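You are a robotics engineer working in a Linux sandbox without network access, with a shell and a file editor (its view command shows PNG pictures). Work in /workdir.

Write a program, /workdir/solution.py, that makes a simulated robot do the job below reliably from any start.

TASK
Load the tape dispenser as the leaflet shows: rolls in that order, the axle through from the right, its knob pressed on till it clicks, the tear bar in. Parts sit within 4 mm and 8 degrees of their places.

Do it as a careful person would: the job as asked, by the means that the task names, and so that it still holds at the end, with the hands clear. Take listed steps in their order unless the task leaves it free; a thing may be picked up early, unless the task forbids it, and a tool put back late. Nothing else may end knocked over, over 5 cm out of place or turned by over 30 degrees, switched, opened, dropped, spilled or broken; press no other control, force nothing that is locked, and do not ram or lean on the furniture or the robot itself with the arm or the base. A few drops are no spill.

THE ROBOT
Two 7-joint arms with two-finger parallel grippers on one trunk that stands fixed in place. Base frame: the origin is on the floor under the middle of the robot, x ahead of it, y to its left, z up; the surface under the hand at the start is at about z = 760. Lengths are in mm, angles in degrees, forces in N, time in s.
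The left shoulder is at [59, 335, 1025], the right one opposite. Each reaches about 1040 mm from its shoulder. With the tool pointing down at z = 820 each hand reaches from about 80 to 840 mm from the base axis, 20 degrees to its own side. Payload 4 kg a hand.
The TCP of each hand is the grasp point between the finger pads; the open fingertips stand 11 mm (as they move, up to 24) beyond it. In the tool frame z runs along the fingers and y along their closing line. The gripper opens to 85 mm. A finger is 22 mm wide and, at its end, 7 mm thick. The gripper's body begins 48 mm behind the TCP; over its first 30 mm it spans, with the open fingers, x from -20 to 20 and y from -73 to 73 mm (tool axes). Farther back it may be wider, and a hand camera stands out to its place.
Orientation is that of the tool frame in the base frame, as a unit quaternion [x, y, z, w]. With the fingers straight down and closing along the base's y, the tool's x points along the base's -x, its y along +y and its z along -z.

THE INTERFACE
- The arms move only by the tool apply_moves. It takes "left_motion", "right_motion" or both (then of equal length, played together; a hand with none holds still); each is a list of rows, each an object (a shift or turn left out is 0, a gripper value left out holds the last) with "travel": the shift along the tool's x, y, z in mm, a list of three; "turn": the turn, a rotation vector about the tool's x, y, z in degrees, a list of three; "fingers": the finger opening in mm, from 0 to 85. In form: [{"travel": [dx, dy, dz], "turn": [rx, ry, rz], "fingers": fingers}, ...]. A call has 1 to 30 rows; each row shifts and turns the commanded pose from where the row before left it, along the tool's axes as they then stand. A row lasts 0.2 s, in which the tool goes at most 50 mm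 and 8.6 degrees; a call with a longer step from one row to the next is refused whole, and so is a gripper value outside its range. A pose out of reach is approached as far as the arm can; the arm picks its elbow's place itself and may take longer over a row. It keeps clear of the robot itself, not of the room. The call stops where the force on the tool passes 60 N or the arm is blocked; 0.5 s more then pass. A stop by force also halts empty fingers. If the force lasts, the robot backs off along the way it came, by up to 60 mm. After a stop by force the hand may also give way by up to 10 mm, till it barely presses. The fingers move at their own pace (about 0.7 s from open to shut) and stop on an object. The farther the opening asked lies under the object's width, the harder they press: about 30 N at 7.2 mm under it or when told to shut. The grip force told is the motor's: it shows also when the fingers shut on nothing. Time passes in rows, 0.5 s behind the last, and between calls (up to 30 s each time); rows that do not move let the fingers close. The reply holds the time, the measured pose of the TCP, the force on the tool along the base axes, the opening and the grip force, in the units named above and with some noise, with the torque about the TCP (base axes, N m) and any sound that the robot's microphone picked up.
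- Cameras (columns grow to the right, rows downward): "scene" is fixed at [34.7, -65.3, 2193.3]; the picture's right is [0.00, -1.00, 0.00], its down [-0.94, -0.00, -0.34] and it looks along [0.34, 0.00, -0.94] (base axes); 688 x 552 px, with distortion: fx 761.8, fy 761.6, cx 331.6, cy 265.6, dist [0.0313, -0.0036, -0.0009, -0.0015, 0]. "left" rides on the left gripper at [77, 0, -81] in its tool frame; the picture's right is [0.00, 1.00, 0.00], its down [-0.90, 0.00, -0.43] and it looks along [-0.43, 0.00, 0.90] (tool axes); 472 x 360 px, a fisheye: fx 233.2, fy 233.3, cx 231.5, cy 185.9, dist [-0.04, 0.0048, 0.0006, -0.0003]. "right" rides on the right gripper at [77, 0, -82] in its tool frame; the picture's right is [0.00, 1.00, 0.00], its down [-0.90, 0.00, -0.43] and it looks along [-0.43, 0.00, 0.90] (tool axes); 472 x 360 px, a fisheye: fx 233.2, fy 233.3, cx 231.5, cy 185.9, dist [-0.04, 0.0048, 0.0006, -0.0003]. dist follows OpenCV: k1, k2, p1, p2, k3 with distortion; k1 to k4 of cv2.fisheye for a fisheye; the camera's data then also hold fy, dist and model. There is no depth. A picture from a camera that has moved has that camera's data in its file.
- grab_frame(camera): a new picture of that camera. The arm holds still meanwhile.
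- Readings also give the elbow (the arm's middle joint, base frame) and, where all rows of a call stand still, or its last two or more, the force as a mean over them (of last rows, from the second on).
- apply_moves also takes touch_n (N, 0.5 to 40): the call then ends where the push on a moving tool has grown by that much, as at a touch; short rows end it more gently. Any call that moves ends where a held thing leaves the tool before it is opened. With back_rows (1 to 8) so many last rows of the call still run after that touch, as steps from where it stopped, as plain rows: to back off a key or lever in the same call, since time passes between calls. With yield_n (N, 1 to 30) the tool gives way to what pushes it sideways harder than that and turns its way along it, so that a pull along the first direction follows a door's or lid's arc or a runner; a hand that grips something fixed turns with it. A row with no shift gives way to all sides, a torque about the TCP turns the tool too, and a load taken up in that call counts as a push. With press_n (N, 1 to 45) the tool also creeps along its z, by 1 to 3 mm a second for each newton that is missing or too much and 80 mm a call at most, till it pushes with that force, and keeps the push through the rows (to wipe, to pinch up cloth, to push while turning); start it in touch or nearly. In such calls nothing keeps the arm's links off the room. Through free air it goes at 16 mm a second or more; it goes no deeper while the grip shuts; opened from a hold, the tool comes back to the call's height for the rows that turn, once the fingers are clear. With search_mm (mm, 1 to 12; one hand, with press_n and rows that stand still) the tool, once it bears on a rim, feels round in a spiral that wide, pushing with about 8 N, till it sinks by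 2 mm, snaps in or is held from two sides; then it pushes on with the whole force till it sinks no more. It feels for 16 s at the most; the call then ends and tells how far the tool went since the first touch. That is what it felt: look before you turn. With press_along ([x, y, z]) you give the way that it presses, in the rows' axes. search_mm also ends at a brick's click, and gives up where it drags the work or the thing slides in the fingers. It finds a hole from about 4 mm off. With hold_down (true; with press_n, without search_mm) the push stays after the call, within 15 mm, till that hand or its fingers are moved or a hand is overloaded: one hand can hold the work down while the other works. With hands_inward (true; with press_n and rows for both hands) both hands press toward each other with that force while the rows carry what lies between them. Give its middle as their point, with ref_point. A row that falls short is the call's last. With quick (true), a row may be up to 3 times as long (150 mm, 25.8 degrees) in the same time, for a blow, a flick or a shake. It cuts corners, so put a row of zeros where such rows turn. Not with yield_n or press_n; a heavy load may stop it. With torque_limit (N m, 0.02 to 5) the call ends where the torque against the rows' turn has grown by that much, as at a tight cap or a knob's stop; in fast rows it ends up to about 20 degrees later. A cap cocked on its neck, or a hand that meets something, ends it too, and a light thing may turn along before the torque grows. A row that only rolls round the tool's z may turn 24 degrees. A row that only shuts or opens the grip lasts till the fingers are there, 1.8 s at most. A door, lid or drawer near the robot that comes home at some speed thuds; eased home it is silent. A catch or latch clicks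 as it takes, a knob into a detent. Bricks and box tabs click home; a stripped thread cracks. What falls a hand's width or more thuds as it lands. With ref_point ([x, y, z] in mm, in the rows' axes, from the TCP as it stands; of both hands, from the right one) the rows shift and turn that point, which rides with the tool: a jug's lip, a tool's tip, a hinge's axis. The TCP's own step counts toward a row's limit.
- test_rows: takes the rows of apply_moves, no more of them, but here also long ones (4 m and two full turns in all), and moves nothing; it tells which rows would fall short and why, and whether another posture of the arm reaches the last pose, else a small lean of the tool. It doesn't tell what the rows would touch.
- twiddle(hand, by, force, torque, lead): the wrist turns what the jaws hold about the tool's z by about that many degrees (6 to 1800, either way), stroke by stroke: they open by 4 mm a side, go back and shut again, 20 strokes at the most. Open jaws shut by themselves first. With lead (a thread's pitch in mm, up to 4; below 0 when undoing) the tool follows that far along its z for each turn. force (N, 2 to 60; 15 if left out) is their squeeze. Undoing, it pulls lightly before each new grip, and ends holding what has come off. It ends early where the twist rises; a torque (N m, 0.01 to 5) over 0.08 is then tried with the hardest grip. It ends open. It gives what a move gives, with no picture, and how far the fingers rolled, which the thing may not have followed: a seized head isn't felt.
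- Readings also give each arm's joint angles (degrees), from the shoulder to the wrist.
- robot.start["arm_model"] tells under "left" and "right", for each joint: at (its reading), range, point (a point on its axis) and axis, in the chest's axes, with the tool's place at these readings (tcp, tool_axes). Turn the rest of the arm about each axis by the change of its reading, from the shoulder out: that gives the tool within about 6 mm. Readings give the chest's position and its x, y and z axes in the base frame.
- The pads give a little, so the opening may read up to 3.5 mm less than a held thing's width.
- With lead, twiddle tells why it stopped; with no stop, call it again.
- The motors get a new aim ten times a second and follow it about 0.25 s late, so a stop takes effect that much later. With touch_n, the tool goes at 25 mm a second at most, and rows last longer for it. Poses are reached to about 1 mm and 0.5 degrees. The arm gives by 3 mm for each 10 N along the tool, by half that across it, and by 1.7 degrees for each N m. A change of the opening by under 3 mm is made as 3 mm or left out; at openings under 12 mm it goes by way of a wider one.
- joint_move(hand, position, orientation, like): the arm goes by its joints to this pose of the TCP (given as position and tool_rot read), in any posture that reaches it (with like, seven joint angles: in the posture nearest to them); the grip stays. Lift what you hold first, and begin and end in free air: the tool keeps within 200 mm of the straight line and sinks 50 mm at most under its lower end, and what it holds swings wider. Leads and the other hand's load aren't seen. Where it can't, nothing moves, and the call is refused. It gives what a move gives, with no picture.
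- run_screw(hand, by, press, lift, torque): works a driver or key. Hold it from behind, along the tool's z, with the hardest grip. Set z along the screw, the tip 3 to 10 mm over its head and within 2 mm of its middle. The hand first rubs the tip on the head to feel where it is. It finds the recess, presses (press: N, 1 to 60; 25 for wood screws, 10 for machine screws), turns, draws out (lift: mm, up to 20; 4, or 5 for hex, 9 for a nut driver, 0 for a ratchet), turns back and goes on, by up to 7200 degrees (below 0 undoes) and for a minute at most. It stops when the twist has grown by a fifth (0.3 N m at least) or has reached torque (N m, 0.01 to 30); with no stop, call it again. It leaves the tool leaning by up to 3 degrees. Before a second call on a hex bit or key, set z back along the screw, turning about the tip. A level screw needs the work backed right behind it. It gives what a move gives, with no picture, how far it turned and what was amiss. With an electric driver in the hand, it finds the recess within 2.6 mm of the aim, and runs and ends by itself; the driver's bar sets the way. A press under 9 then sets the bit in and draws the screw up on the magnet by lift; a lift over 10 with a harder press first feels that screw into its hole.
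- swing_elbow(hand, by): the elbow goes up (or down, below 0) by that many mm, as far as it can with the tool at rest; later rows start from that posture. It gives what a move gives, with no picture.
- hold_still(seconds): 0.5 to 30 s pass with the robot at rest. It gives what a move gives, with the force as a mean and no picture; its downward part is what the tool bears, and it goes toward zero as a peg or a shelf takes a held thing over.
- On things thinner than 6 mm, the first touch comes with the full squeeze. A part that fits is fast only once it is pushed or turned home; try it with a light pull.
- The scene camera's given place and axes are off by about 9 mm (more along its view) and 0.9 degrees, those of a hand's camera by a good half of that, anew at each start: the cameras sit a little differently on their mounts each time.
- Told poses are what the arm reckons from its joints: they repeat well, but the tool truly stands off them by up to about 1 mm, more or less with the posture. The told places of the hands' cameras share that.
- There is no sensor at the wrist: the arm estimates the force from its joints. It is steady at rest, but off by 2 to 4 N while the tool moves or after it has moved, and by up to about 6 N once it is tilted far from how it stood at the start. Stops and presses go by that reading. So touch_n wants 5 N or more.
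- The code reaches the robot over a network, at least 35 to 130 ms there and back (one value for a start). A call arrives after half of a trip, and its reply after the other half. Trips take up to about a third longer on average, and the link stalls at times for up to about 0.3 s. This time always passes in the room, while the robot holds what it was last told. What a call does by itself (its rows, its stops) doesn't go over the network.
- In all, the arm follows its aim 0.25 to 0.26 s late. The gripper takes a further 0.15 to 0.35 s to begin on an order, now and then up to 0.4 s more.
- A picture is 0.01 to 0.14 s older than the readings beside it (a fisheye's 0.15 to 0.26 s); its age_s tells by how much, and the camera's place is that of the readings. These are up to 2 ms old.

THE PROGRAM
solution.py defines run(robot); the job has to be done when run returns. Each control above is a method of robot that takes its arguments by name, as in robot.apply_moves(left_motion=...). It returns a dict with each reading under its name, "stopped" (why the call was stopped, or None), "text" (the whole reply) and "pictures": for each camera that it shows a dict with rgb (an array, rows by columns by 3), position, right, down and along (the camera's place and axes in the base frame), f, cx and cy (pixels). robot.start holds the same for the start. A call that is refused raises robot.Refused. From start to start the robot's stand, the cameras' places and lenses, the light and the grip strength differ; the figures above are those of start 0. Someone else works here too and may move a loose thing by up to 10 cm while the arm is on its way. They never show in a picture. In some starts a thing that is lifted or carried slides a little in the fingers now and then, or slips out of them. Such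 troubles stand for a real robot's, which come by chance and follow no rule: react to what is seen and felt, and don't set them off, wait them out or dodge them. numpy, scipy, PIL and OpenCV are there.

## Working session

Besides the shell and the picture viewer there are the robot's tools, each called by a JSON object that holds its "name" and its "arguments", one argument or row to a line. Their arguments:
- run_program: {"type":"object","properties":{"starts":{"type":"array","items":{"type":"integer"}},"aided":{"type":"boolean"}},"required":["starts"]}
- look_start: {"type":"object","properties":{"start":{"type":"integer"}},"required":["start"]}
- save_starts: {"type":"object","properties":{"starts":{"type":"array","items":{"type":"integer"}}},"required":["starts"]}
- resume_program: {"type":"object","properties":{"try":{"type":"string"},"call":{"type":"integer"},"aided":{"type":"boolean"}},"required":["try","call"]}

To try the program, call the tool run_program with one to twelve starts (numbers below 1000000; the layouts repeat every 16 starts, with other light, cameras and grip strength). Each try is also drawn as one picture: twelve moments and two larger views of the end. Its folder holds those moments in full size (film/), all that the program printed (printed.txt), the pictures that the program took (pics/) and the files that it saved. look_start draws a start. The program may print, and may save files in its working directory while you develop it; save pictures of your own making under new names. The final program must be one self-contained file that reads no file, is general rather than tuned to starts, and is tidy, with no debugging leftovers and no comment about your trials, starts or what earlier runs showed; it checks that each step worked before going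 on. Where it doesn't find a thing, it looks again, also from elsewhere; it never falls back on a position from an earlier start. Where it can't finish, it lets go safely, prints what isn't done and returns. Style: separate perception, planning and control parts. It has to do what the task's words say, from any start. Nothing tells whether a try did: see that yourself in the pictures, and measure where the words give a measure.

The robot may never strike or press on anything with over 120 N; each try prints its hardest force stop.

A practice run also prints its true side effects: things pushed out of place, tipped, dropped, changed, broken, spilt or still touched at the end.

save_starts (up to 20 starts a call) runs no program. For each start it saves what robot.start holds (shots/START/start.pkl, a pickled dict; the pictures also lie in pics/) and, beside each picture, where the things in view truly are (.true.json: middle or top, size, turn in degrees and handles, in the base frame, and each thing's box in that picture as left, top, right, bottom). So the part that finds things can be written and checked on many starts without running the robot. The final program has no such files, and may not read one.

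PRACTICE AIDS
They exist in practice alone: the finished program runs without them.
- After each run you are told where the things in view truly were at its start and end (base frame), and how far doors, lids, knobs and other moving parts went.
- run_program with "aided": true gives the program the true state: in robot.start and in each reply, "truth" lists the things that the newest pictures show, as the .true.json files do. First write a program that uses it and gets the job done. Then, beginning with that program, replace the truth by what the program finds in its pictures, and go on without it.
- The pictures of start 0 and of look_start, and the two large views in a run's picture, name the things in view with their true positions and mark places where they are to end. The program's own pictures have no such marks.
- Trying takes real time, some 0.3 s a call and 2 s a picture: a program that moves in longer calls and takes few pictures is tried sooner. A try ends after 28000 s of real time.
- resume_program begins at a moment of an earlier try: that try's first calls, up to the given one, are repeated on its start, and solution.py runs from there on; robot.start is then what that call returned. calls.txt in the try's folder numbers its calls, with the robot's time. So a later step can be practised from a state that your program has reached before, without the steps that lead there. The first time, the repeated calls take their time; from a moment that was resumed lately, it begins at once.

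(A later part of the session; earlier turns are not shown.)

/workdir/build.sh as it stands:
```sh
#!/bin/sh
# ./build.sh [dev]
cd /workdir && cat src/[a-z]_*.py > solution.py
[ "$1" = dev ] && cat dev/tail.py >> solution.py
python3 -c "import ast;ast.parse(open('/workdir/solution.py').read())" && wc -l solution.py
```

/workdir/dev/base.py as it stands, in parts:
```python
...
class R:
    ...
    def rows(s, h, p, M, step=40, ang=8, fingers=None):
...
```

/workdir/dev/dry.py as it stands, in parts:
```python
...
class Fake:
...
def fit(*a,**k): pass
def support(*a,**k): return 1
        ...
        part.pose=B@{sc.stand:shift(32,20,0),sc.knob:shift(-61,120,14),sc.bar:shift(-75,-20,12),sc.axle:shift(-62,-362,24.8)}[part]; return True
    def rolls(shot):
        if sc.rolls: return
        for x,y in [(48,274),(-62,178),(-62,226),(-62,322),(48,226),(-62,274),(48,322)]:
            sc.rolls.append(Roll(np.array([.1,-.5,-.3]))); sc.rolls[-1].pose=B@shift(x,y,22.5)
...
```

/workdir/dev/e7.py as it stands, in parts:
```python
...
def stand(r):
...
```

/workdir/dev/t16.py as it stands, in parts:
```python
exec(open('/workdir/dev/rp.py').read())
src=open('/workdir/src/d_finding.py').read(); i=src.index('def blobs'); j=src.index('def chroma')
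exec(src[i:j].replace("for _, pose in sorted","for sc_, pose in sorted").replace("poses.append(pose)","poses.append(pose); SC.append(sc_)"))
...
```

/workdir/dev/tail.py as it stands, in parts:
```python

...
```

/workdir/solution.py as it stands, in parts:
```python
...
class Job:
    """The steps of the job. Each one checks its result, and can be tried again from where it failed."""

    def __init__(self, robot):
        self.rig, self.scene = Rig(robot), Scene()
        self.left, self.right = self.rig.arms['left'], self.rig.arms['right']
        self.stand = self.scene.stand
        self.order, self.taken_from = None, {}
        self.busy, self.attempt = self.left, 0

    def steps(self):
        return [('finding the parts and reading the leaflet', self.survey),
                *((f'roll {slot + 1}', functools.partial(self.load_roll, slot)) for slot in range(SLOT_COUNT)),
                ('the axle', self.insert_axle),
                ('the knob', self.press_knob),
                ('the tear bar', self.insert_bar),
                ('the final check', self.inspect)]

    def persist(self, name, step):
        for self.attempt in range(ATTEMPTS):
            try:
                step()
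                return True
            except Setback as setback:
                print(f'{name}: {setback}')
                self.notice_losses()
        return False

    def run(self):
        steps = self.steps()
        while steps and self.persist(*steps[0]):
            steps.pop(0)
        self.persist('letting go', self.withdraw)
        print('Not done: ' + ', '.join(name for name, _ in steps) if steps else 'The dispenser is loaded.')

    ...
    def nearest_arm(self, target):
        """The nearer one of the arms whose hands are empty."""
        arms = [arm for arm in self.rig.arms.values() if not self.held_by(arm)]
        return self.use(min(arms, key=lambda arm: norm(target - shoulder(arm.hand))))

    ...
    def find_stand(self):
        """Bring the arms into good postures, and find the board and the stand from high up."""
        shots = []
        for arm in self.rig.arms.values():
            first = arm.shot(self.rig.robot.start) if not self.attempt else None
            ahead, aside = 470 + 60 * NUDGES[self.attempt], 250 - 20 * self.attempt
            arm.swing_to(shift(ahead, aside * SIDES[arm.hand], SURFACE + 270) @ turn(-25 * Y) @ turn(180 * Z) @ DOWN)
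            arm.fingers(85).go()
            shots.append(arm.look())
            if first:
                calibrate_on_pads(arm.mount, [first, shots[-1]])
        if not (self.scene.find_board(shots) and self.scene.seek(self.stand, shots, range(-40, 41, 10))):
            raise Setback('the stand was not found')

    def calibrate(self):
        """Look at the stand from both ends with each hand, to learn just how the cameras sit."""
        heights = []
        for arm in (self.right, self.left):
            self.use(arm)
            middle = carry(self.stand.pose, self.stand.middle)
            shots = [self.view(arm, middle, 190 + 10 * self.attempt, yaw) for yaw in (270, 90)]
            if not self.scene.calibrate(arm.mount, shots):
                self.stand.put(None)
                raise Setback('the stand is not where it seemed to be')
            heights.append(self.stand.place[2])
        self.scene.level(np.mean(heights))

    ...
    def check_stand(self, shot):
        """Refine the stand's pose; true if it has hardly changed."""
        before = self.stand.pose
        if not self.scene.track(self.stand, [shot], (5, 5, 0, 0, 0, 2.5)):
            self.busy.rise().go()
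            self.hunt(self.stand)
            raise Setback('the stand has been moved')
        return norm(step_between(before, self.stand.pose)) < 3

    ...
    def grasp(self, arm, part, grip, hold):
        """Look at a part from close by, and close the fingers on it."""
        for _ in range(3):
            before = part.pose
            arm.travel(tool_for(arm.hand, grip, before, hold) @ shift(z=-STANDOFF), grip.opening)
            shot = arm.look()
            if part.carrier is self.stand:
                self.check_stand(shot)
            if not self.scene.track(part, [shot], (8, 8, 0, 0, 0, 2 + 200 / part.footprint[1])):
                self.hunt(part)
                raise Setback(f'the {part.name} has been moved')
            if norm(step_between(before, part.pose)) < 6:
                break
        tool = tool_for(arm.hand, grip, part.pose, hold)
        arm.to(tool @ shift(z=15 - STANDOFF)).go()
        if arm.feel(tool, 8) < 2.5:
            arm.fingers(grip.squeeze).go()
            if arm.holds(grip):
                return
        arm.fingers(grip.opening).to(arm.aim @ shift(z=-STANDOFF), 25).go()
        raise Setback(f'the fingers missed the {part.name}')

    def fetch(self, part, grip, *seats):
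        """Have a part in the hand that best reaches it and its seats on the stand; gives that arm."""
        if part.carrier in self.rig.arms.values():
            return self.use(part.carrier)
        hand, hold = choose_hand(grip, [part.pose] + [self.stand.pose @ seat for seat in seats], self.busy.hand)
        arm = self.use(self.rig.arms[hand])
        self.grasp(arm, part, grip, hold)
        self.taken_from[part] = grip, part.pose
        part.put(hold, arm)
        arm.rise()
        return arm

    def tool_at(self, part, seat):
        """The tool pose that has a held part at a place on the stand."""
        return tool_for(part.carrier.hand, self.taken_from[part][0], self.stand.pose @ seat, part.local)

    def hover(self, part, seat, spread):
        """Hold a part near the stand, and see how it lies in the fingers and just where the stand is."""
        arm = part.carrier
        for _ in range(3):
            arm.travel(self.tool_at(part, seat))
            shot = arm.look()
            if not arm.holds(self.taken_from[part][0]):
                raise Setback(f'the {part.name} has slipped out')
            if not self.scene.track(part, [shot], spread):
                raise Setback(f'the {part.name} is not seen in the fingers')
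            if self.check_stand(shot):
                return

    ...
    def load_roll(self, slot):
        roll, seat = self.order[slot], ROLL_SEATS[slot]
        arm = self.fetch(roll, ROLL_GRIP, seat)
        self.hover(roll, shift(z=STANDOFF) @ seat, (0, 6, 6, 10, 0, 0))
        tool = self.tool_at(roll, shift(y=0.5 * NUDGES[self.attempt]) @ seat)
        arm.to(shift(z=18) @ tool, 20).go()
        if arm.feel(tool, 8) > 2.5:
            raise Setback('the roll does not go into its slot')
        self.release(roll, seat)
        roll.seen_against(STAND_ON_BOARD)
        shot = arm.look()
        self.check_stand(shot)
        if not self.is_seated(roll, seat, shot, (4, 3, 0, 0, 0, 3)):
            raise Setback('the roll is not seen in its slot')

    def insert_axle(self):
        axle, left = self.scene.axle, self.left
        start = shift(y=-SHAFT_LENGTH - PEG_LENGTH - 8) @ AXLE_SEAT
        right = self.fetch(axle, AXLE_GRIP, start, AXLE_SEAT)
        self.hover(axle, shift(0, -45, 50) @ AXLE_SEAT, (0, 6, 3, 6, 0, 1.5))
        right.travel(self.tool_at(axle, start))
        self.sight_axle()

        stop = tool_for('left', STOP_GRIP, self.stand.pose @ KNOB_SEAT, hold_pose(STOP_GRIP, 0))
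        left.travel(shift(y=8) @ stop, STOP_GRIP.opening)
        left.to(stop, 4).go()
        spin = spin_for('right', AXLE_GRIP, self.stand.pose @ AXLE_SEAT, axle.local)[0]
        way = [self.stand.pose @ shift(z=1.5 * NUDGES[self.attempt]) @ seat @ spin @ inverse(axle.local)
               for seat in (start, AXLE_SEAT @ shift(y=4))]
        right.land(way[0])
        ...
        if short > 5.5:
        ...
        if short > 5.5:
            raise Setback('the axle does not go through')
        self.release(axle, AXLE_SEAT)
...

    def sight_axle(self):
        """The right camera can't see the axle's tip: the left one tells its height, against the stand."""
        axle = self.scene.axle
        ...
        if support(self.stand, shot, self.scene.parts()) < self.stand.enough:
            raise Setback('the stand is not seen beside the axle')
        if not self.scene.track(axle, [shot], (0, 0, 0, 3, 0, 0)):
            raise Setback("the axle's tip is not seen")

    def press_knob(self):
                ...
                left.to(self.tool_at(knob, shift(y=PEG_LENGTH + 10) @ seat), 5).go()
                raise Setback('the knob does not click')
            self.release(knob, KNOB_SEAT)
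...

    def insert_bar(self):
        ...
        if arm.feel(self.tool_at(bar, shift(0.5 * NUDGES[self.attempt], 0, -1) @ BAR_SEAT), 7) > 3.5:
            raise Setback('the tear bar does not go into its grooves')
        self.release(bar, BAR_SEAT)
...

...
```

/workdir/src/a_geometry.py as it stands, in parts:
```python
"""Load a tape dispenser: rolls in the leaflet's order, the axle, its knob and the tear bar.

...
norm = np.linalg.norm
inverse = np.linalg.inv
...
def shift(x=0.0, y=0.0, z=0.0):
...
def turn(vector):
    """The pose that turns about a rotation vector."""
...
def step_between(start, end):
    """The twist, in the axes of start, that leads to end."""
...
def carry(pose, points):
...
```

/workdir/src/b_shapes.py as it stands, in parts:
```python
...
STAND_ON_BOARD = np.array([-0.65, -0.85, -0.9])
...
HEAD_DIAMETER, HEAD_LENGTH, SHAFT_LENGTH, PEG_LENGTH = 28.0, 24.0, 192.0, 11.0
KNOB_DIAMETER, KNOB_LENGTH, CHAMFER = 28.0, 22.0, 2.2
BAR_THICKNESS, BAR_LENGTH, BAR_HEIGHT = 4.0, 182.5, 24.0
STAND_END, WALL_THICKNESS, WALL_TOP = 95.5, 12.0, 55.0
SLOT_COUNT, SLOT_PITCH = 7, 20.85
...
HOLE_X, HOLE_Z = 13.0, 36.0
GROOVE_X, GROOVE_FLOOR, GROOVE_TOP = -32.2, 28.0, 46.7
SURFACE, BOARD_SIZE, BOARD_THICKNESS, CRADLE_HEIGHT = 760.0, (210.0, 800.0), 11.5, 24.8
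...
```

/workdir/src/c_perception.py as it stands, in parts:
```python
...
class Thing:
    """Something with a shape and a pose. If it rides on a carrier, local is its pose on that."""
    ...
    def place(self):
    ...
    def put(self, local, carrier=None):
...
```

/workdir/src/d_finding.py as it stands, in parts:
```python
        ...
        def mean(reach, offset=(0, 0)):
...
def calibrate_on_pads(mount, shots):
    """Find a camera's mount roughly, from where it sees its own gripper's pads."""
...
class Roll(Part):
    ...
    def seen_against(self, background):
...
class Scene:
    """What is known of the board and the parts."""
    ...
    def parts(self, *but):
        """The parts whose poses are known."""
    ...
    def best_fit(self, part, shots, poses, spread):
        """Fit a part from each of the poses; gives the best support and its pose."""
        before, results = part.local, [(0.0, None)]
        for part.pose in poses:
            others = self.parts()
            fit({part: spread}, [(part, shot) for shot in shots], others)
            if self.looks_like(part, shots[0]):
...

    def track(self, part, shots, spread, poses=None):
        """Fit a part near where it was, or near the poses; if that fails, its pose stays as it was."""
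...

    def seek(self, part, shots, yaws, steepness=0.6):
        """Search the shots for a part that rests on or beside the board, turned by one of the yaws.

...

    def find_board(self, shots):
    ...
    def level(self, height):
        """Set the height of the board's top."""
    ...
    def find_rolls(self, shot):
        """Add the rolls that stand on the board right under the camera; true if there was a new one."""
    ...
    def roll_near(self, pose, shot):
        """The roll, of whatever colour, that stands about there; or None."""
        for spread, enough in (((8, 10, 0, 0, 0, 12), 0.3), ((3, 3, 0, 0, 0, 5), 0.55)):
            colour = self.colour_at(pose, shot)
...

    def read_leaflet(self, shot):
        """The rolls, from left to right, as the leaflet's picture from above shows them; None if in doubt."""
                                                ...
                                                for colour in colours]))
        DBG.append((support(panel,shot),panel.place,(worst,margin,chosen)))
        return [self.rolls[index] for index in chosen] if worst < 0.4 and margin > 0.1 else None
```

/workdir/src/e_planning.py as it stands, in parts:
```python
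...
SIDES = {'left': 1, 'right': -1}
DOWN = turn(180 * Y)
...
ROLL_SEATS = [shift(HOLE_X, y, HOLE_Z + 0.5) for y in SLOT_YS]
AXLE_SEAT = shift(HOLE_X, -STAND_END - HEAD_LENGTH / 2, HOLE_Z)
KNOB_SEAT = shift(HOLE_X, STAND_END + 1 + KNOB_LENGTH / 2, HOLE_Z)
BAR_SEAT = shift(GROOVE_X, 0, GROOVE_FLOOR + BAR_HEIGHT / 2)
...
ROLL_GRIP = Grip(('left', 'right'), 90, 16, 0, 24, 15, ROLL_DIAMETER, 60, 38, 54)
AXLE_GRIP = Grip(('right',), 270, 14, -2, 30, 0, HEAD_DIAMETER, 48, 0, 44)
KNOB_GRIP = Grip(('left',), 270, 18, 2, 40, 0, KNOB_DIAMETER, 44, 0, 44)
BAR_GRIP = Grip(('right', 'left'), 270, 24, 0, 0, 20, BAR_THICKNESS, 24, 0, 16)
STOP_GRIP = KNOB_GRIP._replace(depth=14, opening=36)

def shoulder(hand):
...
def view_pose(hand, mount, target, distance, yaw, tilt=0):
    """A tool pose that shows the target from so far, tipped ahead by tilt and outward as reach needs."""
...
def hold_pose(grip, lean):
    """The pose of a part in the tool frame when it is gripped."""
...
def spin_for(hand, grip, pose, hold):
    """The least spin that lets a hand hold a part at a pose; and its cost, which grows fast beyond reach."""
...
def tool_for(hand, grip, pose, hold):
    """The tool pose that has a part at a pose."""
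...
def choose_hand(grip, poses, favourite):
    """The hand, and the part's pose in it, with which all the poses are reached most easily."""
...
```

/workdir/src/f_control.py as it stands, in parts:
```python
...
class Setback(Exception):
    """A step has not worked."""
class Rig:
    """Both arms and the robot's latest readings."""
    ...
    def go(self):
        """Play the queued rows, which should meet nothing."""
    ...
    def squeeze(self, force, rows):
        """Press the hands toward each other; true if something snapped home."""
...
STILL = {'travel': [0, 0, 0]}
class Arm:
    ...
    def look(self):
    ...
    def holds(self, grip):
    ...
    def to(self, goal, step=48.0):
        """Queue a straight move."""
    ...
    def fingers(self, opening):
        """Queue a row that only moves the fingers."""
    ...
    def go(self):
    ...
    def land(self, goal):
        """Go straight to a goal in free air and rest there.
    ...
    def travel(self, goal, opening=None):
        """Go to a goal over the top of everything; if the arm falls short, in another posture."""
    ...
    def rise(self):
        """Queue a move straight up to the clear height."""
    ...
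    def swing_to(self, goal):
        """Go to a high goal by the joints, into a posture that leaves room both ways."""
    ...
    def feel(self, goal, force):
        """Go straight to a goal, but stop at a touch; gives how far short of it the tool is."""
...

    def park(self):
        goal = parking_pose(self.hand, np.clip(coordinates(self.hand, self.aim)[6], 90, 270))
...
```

```bash
cd /workdir && python3 - <<'E'
s=open('src/d_finding.py').read()
s=s.replace("        DBG.append((support(panel,shot),panel.place,(worst,margin,chosen)))\n","")
s=s.replace("worst < 0.4 and margin > 0.1","worst < 0.4 and margin > 0.06").replace("((3, 3, 0, 0, 0, 5), 0.55)","((3, 3, 0, 0, 0, 5), 0.5)")
s=s.replace('''        before, results = part.local, [(0.0, None)]
        for part.pose in poses:
            others = self.parts()
''','''        before, results, others = part.local, [(0.0, None)], self.parts()
        for part.pose in poses:
''')
open('src/d_finding.py','w').write(s)
s=open('src/e_planning.py').read()
s=s.replace("STOP_GRIP =","HEAD_GRIP = AXLE_GRIP._replace(offset=-3.5)\nSTOP_GRIP =")
s=s.replace("KNOB_SEAT = shift(HOLE_X, STAND_END + 1 + KNOB_LENGTH / 2, HOLE_Z)","HEAD_TO_KNOB = HEAD_LENGTH / 2 + SHAFT_LENGTH + KNOB_LENGTH / 2\nKNOB_SEAT = shift(y=HEAD_TO_KNOB) @ AXLE_SEAT")
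open('src/e_planning.py','w').write(s)
E
cat > src/g_job.py <<'E'


# ----------------------------------------------------------------------------------------------
# The job
# ----------------------------------------------------------------------------------------------

ATTEMPTS = 6
STANDOFF = 55.0
STATIONS = (330, 200, 70, -60, -190, -320)
NUDGES = (0.0, 0.0, -1.0, 1.0, -2.0, 2.0)
PECKS = (0.0, -1.6, 1.6, -3.2, 3.2, 4.8)


class Job:
    """The steps of the job. Each one checks its result, and can be tried again from where it failed."""

    def __init__(self, robot):
        self.rig, self.scene = Rig(robot), Scene()
        self.left, self.right = self.rig.arms['left'], self.rig.arms['right']
        self.stand = self.scene.stand
        self.order, self.taken_from, self.missing = None, {}, {}
        self.busy, self.attempt = self.left, 0

    def steps(self):
        return [('finding the stand', self.find_stand),
                ('reading the order of the rolls', self.read_order),
                *((f'roll {slot + 1}', functools.partial(self.load_roll, slot)) for slot in range(SLOT_COUNT)),
                ('the axle', self.insert_axle),
                ('the knob', self.press_knob),
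                ('the tear bar', self.insert_bar),
                ('the final check', self.inspect)]

    def persist(self, name, step):
        """Try a step till it has worked. After two setbacks, what is held is gripped anew."""
        for self.attempt in range(ATTEMPTS):
            try:
                if self.stand in self.missing:
                    self.hunt(self.stand)
                if self.attempt in (2, 4):
                    self.put_back()
                step()
                return True
            except Setback as setback:
                print(f'{name}: {setback}')
                self.notice_losses()
        return False

    def run(self):
        steps = self.steps()
        while steps and self.persist(*steps[0]):
            steps.pop(0)
        self.missing.clear()
        self.persist('letting go', self.withdraw)
        print('Not done: ' + ', '.join(name for name, _ in steps) if steps else 'The dispenser is loaded.')

    # Looking

    def use(self, arm):
        """Make room for an arm."""
        (self.left if arm is self.right else self.right).park()
        self.busy = arm
        return arm

    def nearest_arm(self, target):
        """The nearer one of the arms whose hands are empty."""
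        arms = [arm for arm in self.rig.arms.values() if not self.held_by(arm)]
        return self.use(min(arms, key=lambda arm: norm(target - shoulder(arm.hand))))

    def view(self, arm, target, distance, yaw, tilt=0):
        arm.travel(view_pose(arm.hand, arm.mount, target, distance, yaw, tilt))
        return arm.look()

    def view_board(self, station):
        target = carry(self.scene.board.pose, station * Y)
        return self.view(self.nearest_arm(target), target, 250 + 10 * NUDGES[self.attempt], 180, 20)

    def stations_from(self, place):
        """Places along the board: the one nearest to a place, then others ever farther from it."""
        start = np.clip(carry(inverse(self.scene.board.pose), place)[1], min(STATIONS), max(STATIONS))
        return sorted([start, *(y for y in STATIONS if abs(y - start) > 50)], key=lambda y: abs(y - start))

    def lose(self, part):
        """Note that a part has to be searched for, beginning where it last was."""
        self.missing[part] = carry(part.pose, part.middle)
        if part is not self.stand:
            part.put(None)

    def hunt(self, part):
        """Look for a missing part all along the board: lying straight first, then at any angle."""
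        step = int(np.clip(800 / part.footprint[1], 4, 20))
        limit = 90 if part is self.scene.bar or part in self.scene.rolls else 180
        best = (0.0, None)
        for station in self.stations_from(self.missing[part]):
            shots = [self.view_board(station)]
            for yaws in (range(-12, 13, 4), range(-limit, limit, step)):
                if best[0] < part.enough + 0.1:
                    best = max(best, self.scene.seek(part, shots, yaws), key=first)
            if best[0] >= part.enough + 0.1:
                break
        if best[0] < part.enough:
            raise Setback(f'the {part.name} is not found')
        part.put(best[1])
        del self.missing[part]

    def check_stand(self, shot):
        """Refine the stand's pose; true if it has hardly changed."""
        before = self.stand.pose
        if not self.scene.track(self.stand, [shot], (5, 5, 0, 0, 0, 2.5)):
            self.lose(self.stand)
            raise Setback('the stand is not where it was')
        return norm(step_between(before, self.stand.pose)) < 3

    def confirm(self, part, seat, spread):
        """See that a part that has been let go sits at its seat; if need be, from another side."""
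        for view in (self.busy.look, self.view_stand):
            shot = view()
            self.check_stand(shot)
            part.put(seat, self.stand)
            seen = self.scene.track(part, [shot], spread)
            if seen and np.all(np.abs(step_between(seat, part.local)) <= (3.8, 3, 3, 6, 6, 6)):
                return
        raise Setback(f'the {part.name} is not seen in its place')

    def view_stand(self):
        middle = carry(self.stand.pose, (HOLE_X, 0, HOLE_Z))
        return self.view(self.busy, middle, 200, 180, 20 + 5 * self.attempt)

    # Handling

    def held_by(self, arm):
        return next((part for part in self.scene.parts() if part.carrier is arm), None)

    def notice_losses(self):
        """Give up the grip on whatever has left the fingers."""
        for arm in self.rig.arms.values():
            part = self.held_by(arm)
            if part and not arm.holds(self.taken_from[part][0]):
                self.lose(part)

    def grasp(self, arm, part, grip, hold, spread):
        """Look at a part from close by, and close the fingers on it."""
        for _ in range(3):
            before = part.pose
            arm.travel(tool_for(arm.hand, grip, before, hold) @ shift(z=-STANDOFF), grip.opening)
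            shot = arm.look()
            if part.carrier is self.stand:
                self.check_stand(shot)
            if not self.scene.track(part, [shot], spread):
                self.lose(part)
                raise Setback(f'the {part.name} is not where it was')
            if norm(step_between(before, part.pose)) < 6:
                break
        tool = tool_for(arm.hand, grip, part.pose, hold)
        arm.to(tool @ shift(z=15 - STANDOFF)).go()
        if arm.feel(tool, 8) < 2.5:
            arm.fingers(grip.squeeze).go()
            if arm.holds(grip):
                return
        arm.let_go(grip.opening, STANDOFF)
        raise Setback(f'the fingers have missed the {part.name}')

    def fetch(self, part, grip, *seats):
        """Have a part in the hand that best reaches it and its seats on the stand; gives that arm."""
        if part.carrier in self.rig.arms.values():
            return self.use(part.carrier)
        places = [self.stand.pose @ seat for seat in seats]
        if part.pose is None:
            self.missing.setdefault(part, places[0][:3, 3])
            self.hunt(part)
        hand, hold = choose_hand(grip, [part.pose] + places, self.busy.hand)
        arm = self.use(self.rig.arms[hand])
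        self.grasp(arm, part, grip, hold, (8, 8, 0, 0, 0, 2 + 200 / part.footprint[1]))
        self.taken_from[part] = grip, part.pose
        part.put(hold, arm)
        arm.rise()
        return arm

    def tool_at(self, part, seat):
        """The tool pose that has a held part at a place on the stand."""
        return tool_for(part.carrier.hand, self.taken_from[part][0], self.stand.pose @ seat, part.local)

    def see_in_hand(self, part, seat, *spreads):
        """Hold a part at a place by the stand, and see how it lies in the fingers; gives the shot."""
        arm = part.carrier
        arm.travel(self.tool_at(part, seat))
        shot = arm.look()
        if not arm.holds(self.taken_from[part][0]):
            raise Setback(f'the {part.name} has slipped out')
        if spreads and not any(self.scene.track(part, [shot], spread) for spread in spreads):
            raise Setback(f'the {part.name} is not seen in the fingers')
        return shot

    def hover(self, part, seat, *spreads):
        """The same, and also see just where the stand is."""
        for _ in range(3):
            if self.check_stand(self.see_in_hand(part, seat, *spreads)):
                return

    def release(self, part, seat):
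        """Let a part go at its seat."""
        arm = part.carrier
        part.put(seat, self.stand)
        arm.let_go(self.taken_from[part][0].release, STANDOFF)

    def put_back(self):
        """Put whatever is held back where it came from."""
        for arm in self.rig.arms.values():
            part = self.held_by(arm)
            if part:
                grip, pose = self.taken_from[part]
                tool = tool_for(arm.hand, grip, pose, part.local)
                self.use(arm).travel(shift(z=35) @ tool)
                arm.feel(tool, 6)
                part.put(pose)
                arm.let_go(grip.release, STANDOFF)

    def withdraw(self):
        self.put_back()
        for arm in self.rig.arms.values():
            arm.park()

    # The steps

    def find_stand(self):
        """Bring the arms into good postures, and find the board and the stand from high up."""
        shots = []
        for arm in self.rig.arms.values():
            earlier = [] if self.attempt else [arm.shot(self.rig.robot.start)]
            ahead, aside = 470 + 50 * NUDGES[self.attempt], 250 - 15 * self.attempt
            arm.swing_to(shift(ahead, aside * SIDES[arm.hand], SURFACE + 270) @ turn(-25 * Y) @ turn(180 * Z) @ DOWN)
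            arm.fingers(85).go()
            shots.append(arm.look())
            calibrate_on_pads(arm.mount, earlier + shots[-1:])
        if not self.scene.find_board(shots):
            raise Setback('the board is not found')
        quality, self.stand.pose = self.scene.seek(self.stand, shots, range(-40, 41, 10), 0.3)
        if quality < self.stand.enough:
            raise Setback('the stand is not found')
        self.calibrate()

    def calibrate(self):
        """Look at the stand from both ends with each hand, to learn just how the cameras sit."""
        heights = []
        for arm in (self.right, self.left):
            self.use(arm)
            middle = carry(self.stand.pose, self.stand.middle)
            shots = [self.view(arm, middle, 190 + 10 * self.attempt, yaw) for yaw in (270, 90)]
            if not self.scene.calibrate(arm.mount, shots):
                raise Setback('the stand is not where it seemed to be')
            heights.append(self.stand.place[2])
        self.scene.level(np.mean(heights))

    def read_order(self):
        scene = self.scene
        scene.rolls.clear()
        for station in STATIONS:
            if not scene.find_rolls(self.view_board(station)) and len(scene.rolls) >= SLOT_COUNT and not self.attempt:
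                break
        if len(scene.rolls) < SLOT_COUNT:
            raise Setback('too few rolls are found')
        for station in self.stations_from(np.mean([roll.place for roll in scene.rolls], axis=0)):
            target = carry(scene.board.pose, (BOARD_SIZE[0] / 2 + 45, station, 45))
            self.order = scene.read_leaflet(self.view(self.nearest_arm(target), target, 200, 180, 45))
            if self.order:
                return
        raise Setback("the leaflet's rolls are not all found")

    def load_roll(self, slot):
        roll, seat = self.order[slot], ROLL_SEATS[slot]
        roll.seen_against(STAND_ON_BOARD if roll.carrier is self.stand else 0)
        arm = self.fetch(roll, ROLL_GRIP, seat)
        roll.seen_against(0)
        self.hover(roll, shift(z=STANDOFF) @ seat, (0, 6, 6, 10, 0, 0), (0, 12, 12, 25, 0, 0))
        tool = self.tool_at(roll, shift(y=0.5 * NUDGES[self.attempt]) @ seat)
        arm.to(shift(z=18) @ tool, 20).go()
        if arm.feel(tool, 8) > 2.5:
            raise Setback('the roll does not go into its slot')
        self.release(roll, seat)
        roll.seen_against(STAND_ON_BOARD)
        self.confirm(roll, seat, (4, 3, 0, 0, 0, 3))

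    def insert_axle(self):
        axle = self.scene.axle
        if axle.carrier is self.stand:
            self.use(self.right)
            self.hold_head()
            self.right.let_go(HEAD_GRIP.release, STANDOFF)
        else:
            self.thread_axle()
        self.confirm(axle, AXLE_SEAT, (0, 10, 0, 0, 0, 0))

    def thread_axle(self):
        """Push the axle through, while the left fingers keep the stand from sliding away."""
        axle, left = self.scene.axle, self.left
        start = shift(y=-SHAFT_LENGTH - PEG_LENGTH - 8) @ AXLE_SEAT
        right = self.fetch(axle, AXLE_GRIP, start, AXLE_SEAT)
        self.hover(axle, shift(0, -45, 50) @ AXLE_SEAT, (0, 6, 0, 6, 0, 1.5), (0, 10, 6, 15, 0, 1.5))
        right.travel(self.tool_at(axle, start))
        self.sight_axle()

        stop = tool_for('left', STOP_GRIP, self.stand.pose @ KNOB_SEAT, hold_pose(STOP_GRIP, 0))
        left.travel(shift(y=8) @ stop, STOP_GRIP.opening)
        left.to(stop, 4).go()
        spin = spin_for('right', AXLE_GRIP, self.stand.pose @ AXLE_SEAT, axle.local)[0]
        way = [self.stand.pose @ shift(z=1.5 * NUDGES[self.attempt]) @ seat @ spin @ inverse(axle.local)
               for seat in (start, AXLE_SEAT @ shift(y=3))]
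        right.land(way[0])
        short = right.feel(way[1], 10)
        if short > 6:
            right.to(way[0], 15).go()
        left.to(shift(y=10) @ left.aim, 5).rise().go()
        if short > 6:
            raise Setback('the axle does not go through')
        self.release(axle, AXLE_SEAT)

    def sight_axle(self):
        """The right camera can't see the axle's tip: the left one tells its height, against the stand."""
        axle = self.scene.axle
        shot = self.view(self.left, carry(self.stand.pose, (HOLE_X, -STAND_END, HOLE_Z)), 170, 180, 55)
        shot.mount = Thing('camera', [], shot.mount.pose)
        fit({shot.mount: (3, 3, 3, 0, 0, 0)}, [(self.stand, shot)], self.scene.parts())
        if support(self.stand, shot, self.scene.parts()) < self.stand.enough:
            raise Setback('the stand is not seen beside the axle')
        quality, pose = self.scene.best_fit(axle, [shot], [axle.pose], (0, 0, 0, 3, 0, 0))
        if quality < 0.3:
            raise Setback("the axle's tip is not seen")
        axle.pose = pose

    def hold_head(self):
        """Grip the axle's head with the right hand and push it home; gives its pose in that hand."""
        axle, hold = self.scene.axle, hold_pose(HEAD_GRIP, 0)
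        self.grasp(self.right, axle, HEAD_GRIP, hold, (0, 12, 0, 0, 0, 0))
        lack = AXLE_SEAT[1, 3] - axle.local[1, 3]
        if lack > 1.5:
            self.right.to(shift(*lack * self.stand.pose[:3, 1]) @ self.right.aim, 4).go()
        axle.put(AXLE_SEAT, self.stand)
        return hold

    def press_knob(self):
        knob = self.scene.knob
        if knob.carrier is not self.stand:
            left = self.fetch(knob, KNOB_GRIP, KNOB_SEAT)
            self.hover(knob, shift(0, -40, 55) @ KNOB_SEAT)
            self.see_in_hand(knob, shift(0, 40, 45) @ KNOB_SEAT, (0, 6, 0, 0, 0, 0), (0, 10, 10, 15, 0, 0))
            head = self.hold_head()
            try:
                self.hover(knob, shift(0, -20, 55) @ KNOB_SEAT)
                self.find_peg(head)
                clicked = any(self.rig.squeeze(force, 5) for force in (20, 26, 32, 38, 44))
                self.rig.squeeze(1, 10)
                if not clicked:
                    left.to(shift(y=PEG_LENGTH + 8) @ left.aim, 5).go()
                    raise Setback('the knob does not click')
                self.release(knob, KNOB_SEAT)
            finally:
                self.right.let_go(HEAD_GRIP.release, STANDOFF)
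        self.confirm(knob, KNOB_SEAT, (0, 5, 0, 0, 0, 0))

    def find_peg(self, head):
        """Slip the knob on to the peg. If it bears on the peg's end instead, the hands stay farther apart."""
        knob, left = self.scene.knob, self.left
        for height in PECKS:
            seat = shift(z=height) @ KNOB_SEAT
            before = self.tool_at(knob, shift(y=PEG_LENGTH + 6) @ seat)
            left.travel(before)
            left.to(self.tool_at(knob, seat), 3).rows.append(STILL)
            left.go()
            if norm(knob.place - (self.right.pose @ head)[:3, 3]) < HEAD_TO_KNOB + 6.5:
                return
            left.to(before, 6).go()
        raise Setback('the knob does not go on to the peg')

    def insert_bar(self):
        bar = self.scene.bar
        above = shift(z=GROOVE_TOP - GROOVE_FLOOR + 6) @ BAR_SEAT
        arm = self.fetch(bar, BAR_GRIP, BAR_SEAT)
        for _ in range(3):
            self.hover(bar, above, (1.5, 6, 0, 0, 0, 1))
            miss = step_between(self.stand.pose @ above, bar.pose)
            if abs(miss[0]) + np.radians(abs(miss[5])) * BAR_LENGTH / 2 < 0.4:
                break
        if arm.feel(self.tool_at(bar, shift(0.5 * NUDGES[self.attempt], 0, -1) @ BAR_SEAT), 7) > 3.5:
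            raise Setback('the tear bar does not go into its grooves')
        self.release(bar, BAR_SEAT)
        self.confirm(bar, BAR_SEAT, (2, 5, 0, 0, 0, 1))

    def inspect(self):
        shot = self.view_stand()
        self.check_stand(shot)


def run(robot):
    Job(robot).run()
E
python3 - <<'E'
s=open('/workdir/src/f_control.py').read()
s=s.replace('''    def park(self):''','''    def let_go(self, opening, distance):
        """Open the fingers, draw them back and rest there."""
        self.fingers(opening).to(self.aim @ shift(z=-distance), 28).rows.append(STILL)
        self.go()

    def park(self):''')
open('/workdir/src/f_control.py','w').write(s)
s=open('/workdir/dev/dry.py').read()
i=s.index('    def seek('); j=s.index('    def rolls')
s=s[:i]+'''    def seek(part,shots,yaws,st=0):
        return 1,B@{sc.stand:shift(32,20,0),sc.knob:shift(-61,120,14),sc.bar:shift(-75,-20,12),sc.axle:shift(-62,-362,24.8)}[part]
'''+s[j:]
open('/workdir/dev/dry.py','w').write(s)
E
python3 dev/dry.py && ./build.sh dev
```

```text
The dispenser is loaded.
0 252 116 {'left': [694.0, 91.0, 311.0], 'right': [702.0, 42.0, 289.0]} 209
The dispenser is loaded.
1 249 115 {'left': [698.0, 91.0, 310.0], 'right': [611.0, 57.0, 285.0]} 209
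The dispenser is loaded.
2 253 116 {'left': [699.0, 127.0, 312.0], 'right': [702.0, 51.0, 295.0]} 208
The dispenser is loaded.
4 249 115 {'left': [701.0, 91.0, 303.0], 'right': [697.0, 63.0, 281.0]} 209
1427 solution.py
```

```bash
cd /workdir && python3 - <<'E'
s=open('src/g_job.py').read()
i=s.index('    def grasp('); j=s.index('    def fetch(')
s=s[:i]+'''    def aim_at(self, arm, part, grip, hold, spread):
        """Bring the open fingers over a part, and see just where it is; false if it isn't there."""
        for _ in range(3):
            before = part.pose
            arm.travel(tool_for(arm.hand, grip, before, hold) @ shift(z=-STANDOFF), grip.opening)
            shot = arm.look()
            if part.carrier is self.stand:
                self.check_stand(shot)
            if not self.scene.track(part, [shot], spread):
                return False
            if norm(step_between(before, part.pose)) < 6:
                break
        return True

    def grasp(self, arm, part, grip, hold):
        tool = tool_for(arm.hand, grip, part.pose, hold)
        arm.to(tool @ shift(z=15 - STANDOFF)).go()
        if arm.feel(tool, 8) < 2.5:
            arm.fingers(grip.squeeze).go()
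            if arm.holds(grip):
                return
        arm.let_go(grip.opening, STANDOFF)
        raise Setback(f'the fingers have missed the {part.name}')

'''+s[j:]
s=s.replace('''        self.grasp(arm, part, grip, hold, (8, 8, 0, 0, 0, 2 + 200 / part.footprint[1]))
''','''        if not self.aim_at(arm, part, grip, hold, (8, 8, 0, 0, 0, 2 + 200 / part.footprint[1])):
            self.lose(part)
            raise Setback(f'the {part.name} is not where it was')
        self.grasp(arm, part, grip, hold)
''')
s=s.replace('''        self.grasp(self.right, axle, HEAD_GRIP, hold, (0, 12, 0, 0, 0, 0))
''','''        if not self.aim_at(self.right, axle, HEAD_GRIP, hold, (0, 12, 0, 0, 0, 0)):
            raise Setback("the axle's head is not seen")
        self.grasp(self.right, axle, HEAD_GRIP, hold)
''')
open('src/g_job.py','w').write(s)
E
python3 dev/dry.py && ./build.sh dev
```

```text
The dispenser is loaded.
0 252 116 {'left': [694.0, 91.0, 311.0], 'right': [702.0, 42.0, 289.0]} 209
The dispenser is loaded.
1 249 115 {'left': [698.0, 91.0, 310.0], 'right': [611.0, 57.0, 285.0]} 209
The dispenser is loaded.
2 253 116 {'left': [699.0, 127.0, 312.0], 'right': [702.0, 51.0, 295.0]} 208
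The dispenser is loaded.
4 249 115 {'left': [701.0, 91.0, 303.0], 'right': [697.0, 63.0, 281.0]} 209
1434 solution.py
```

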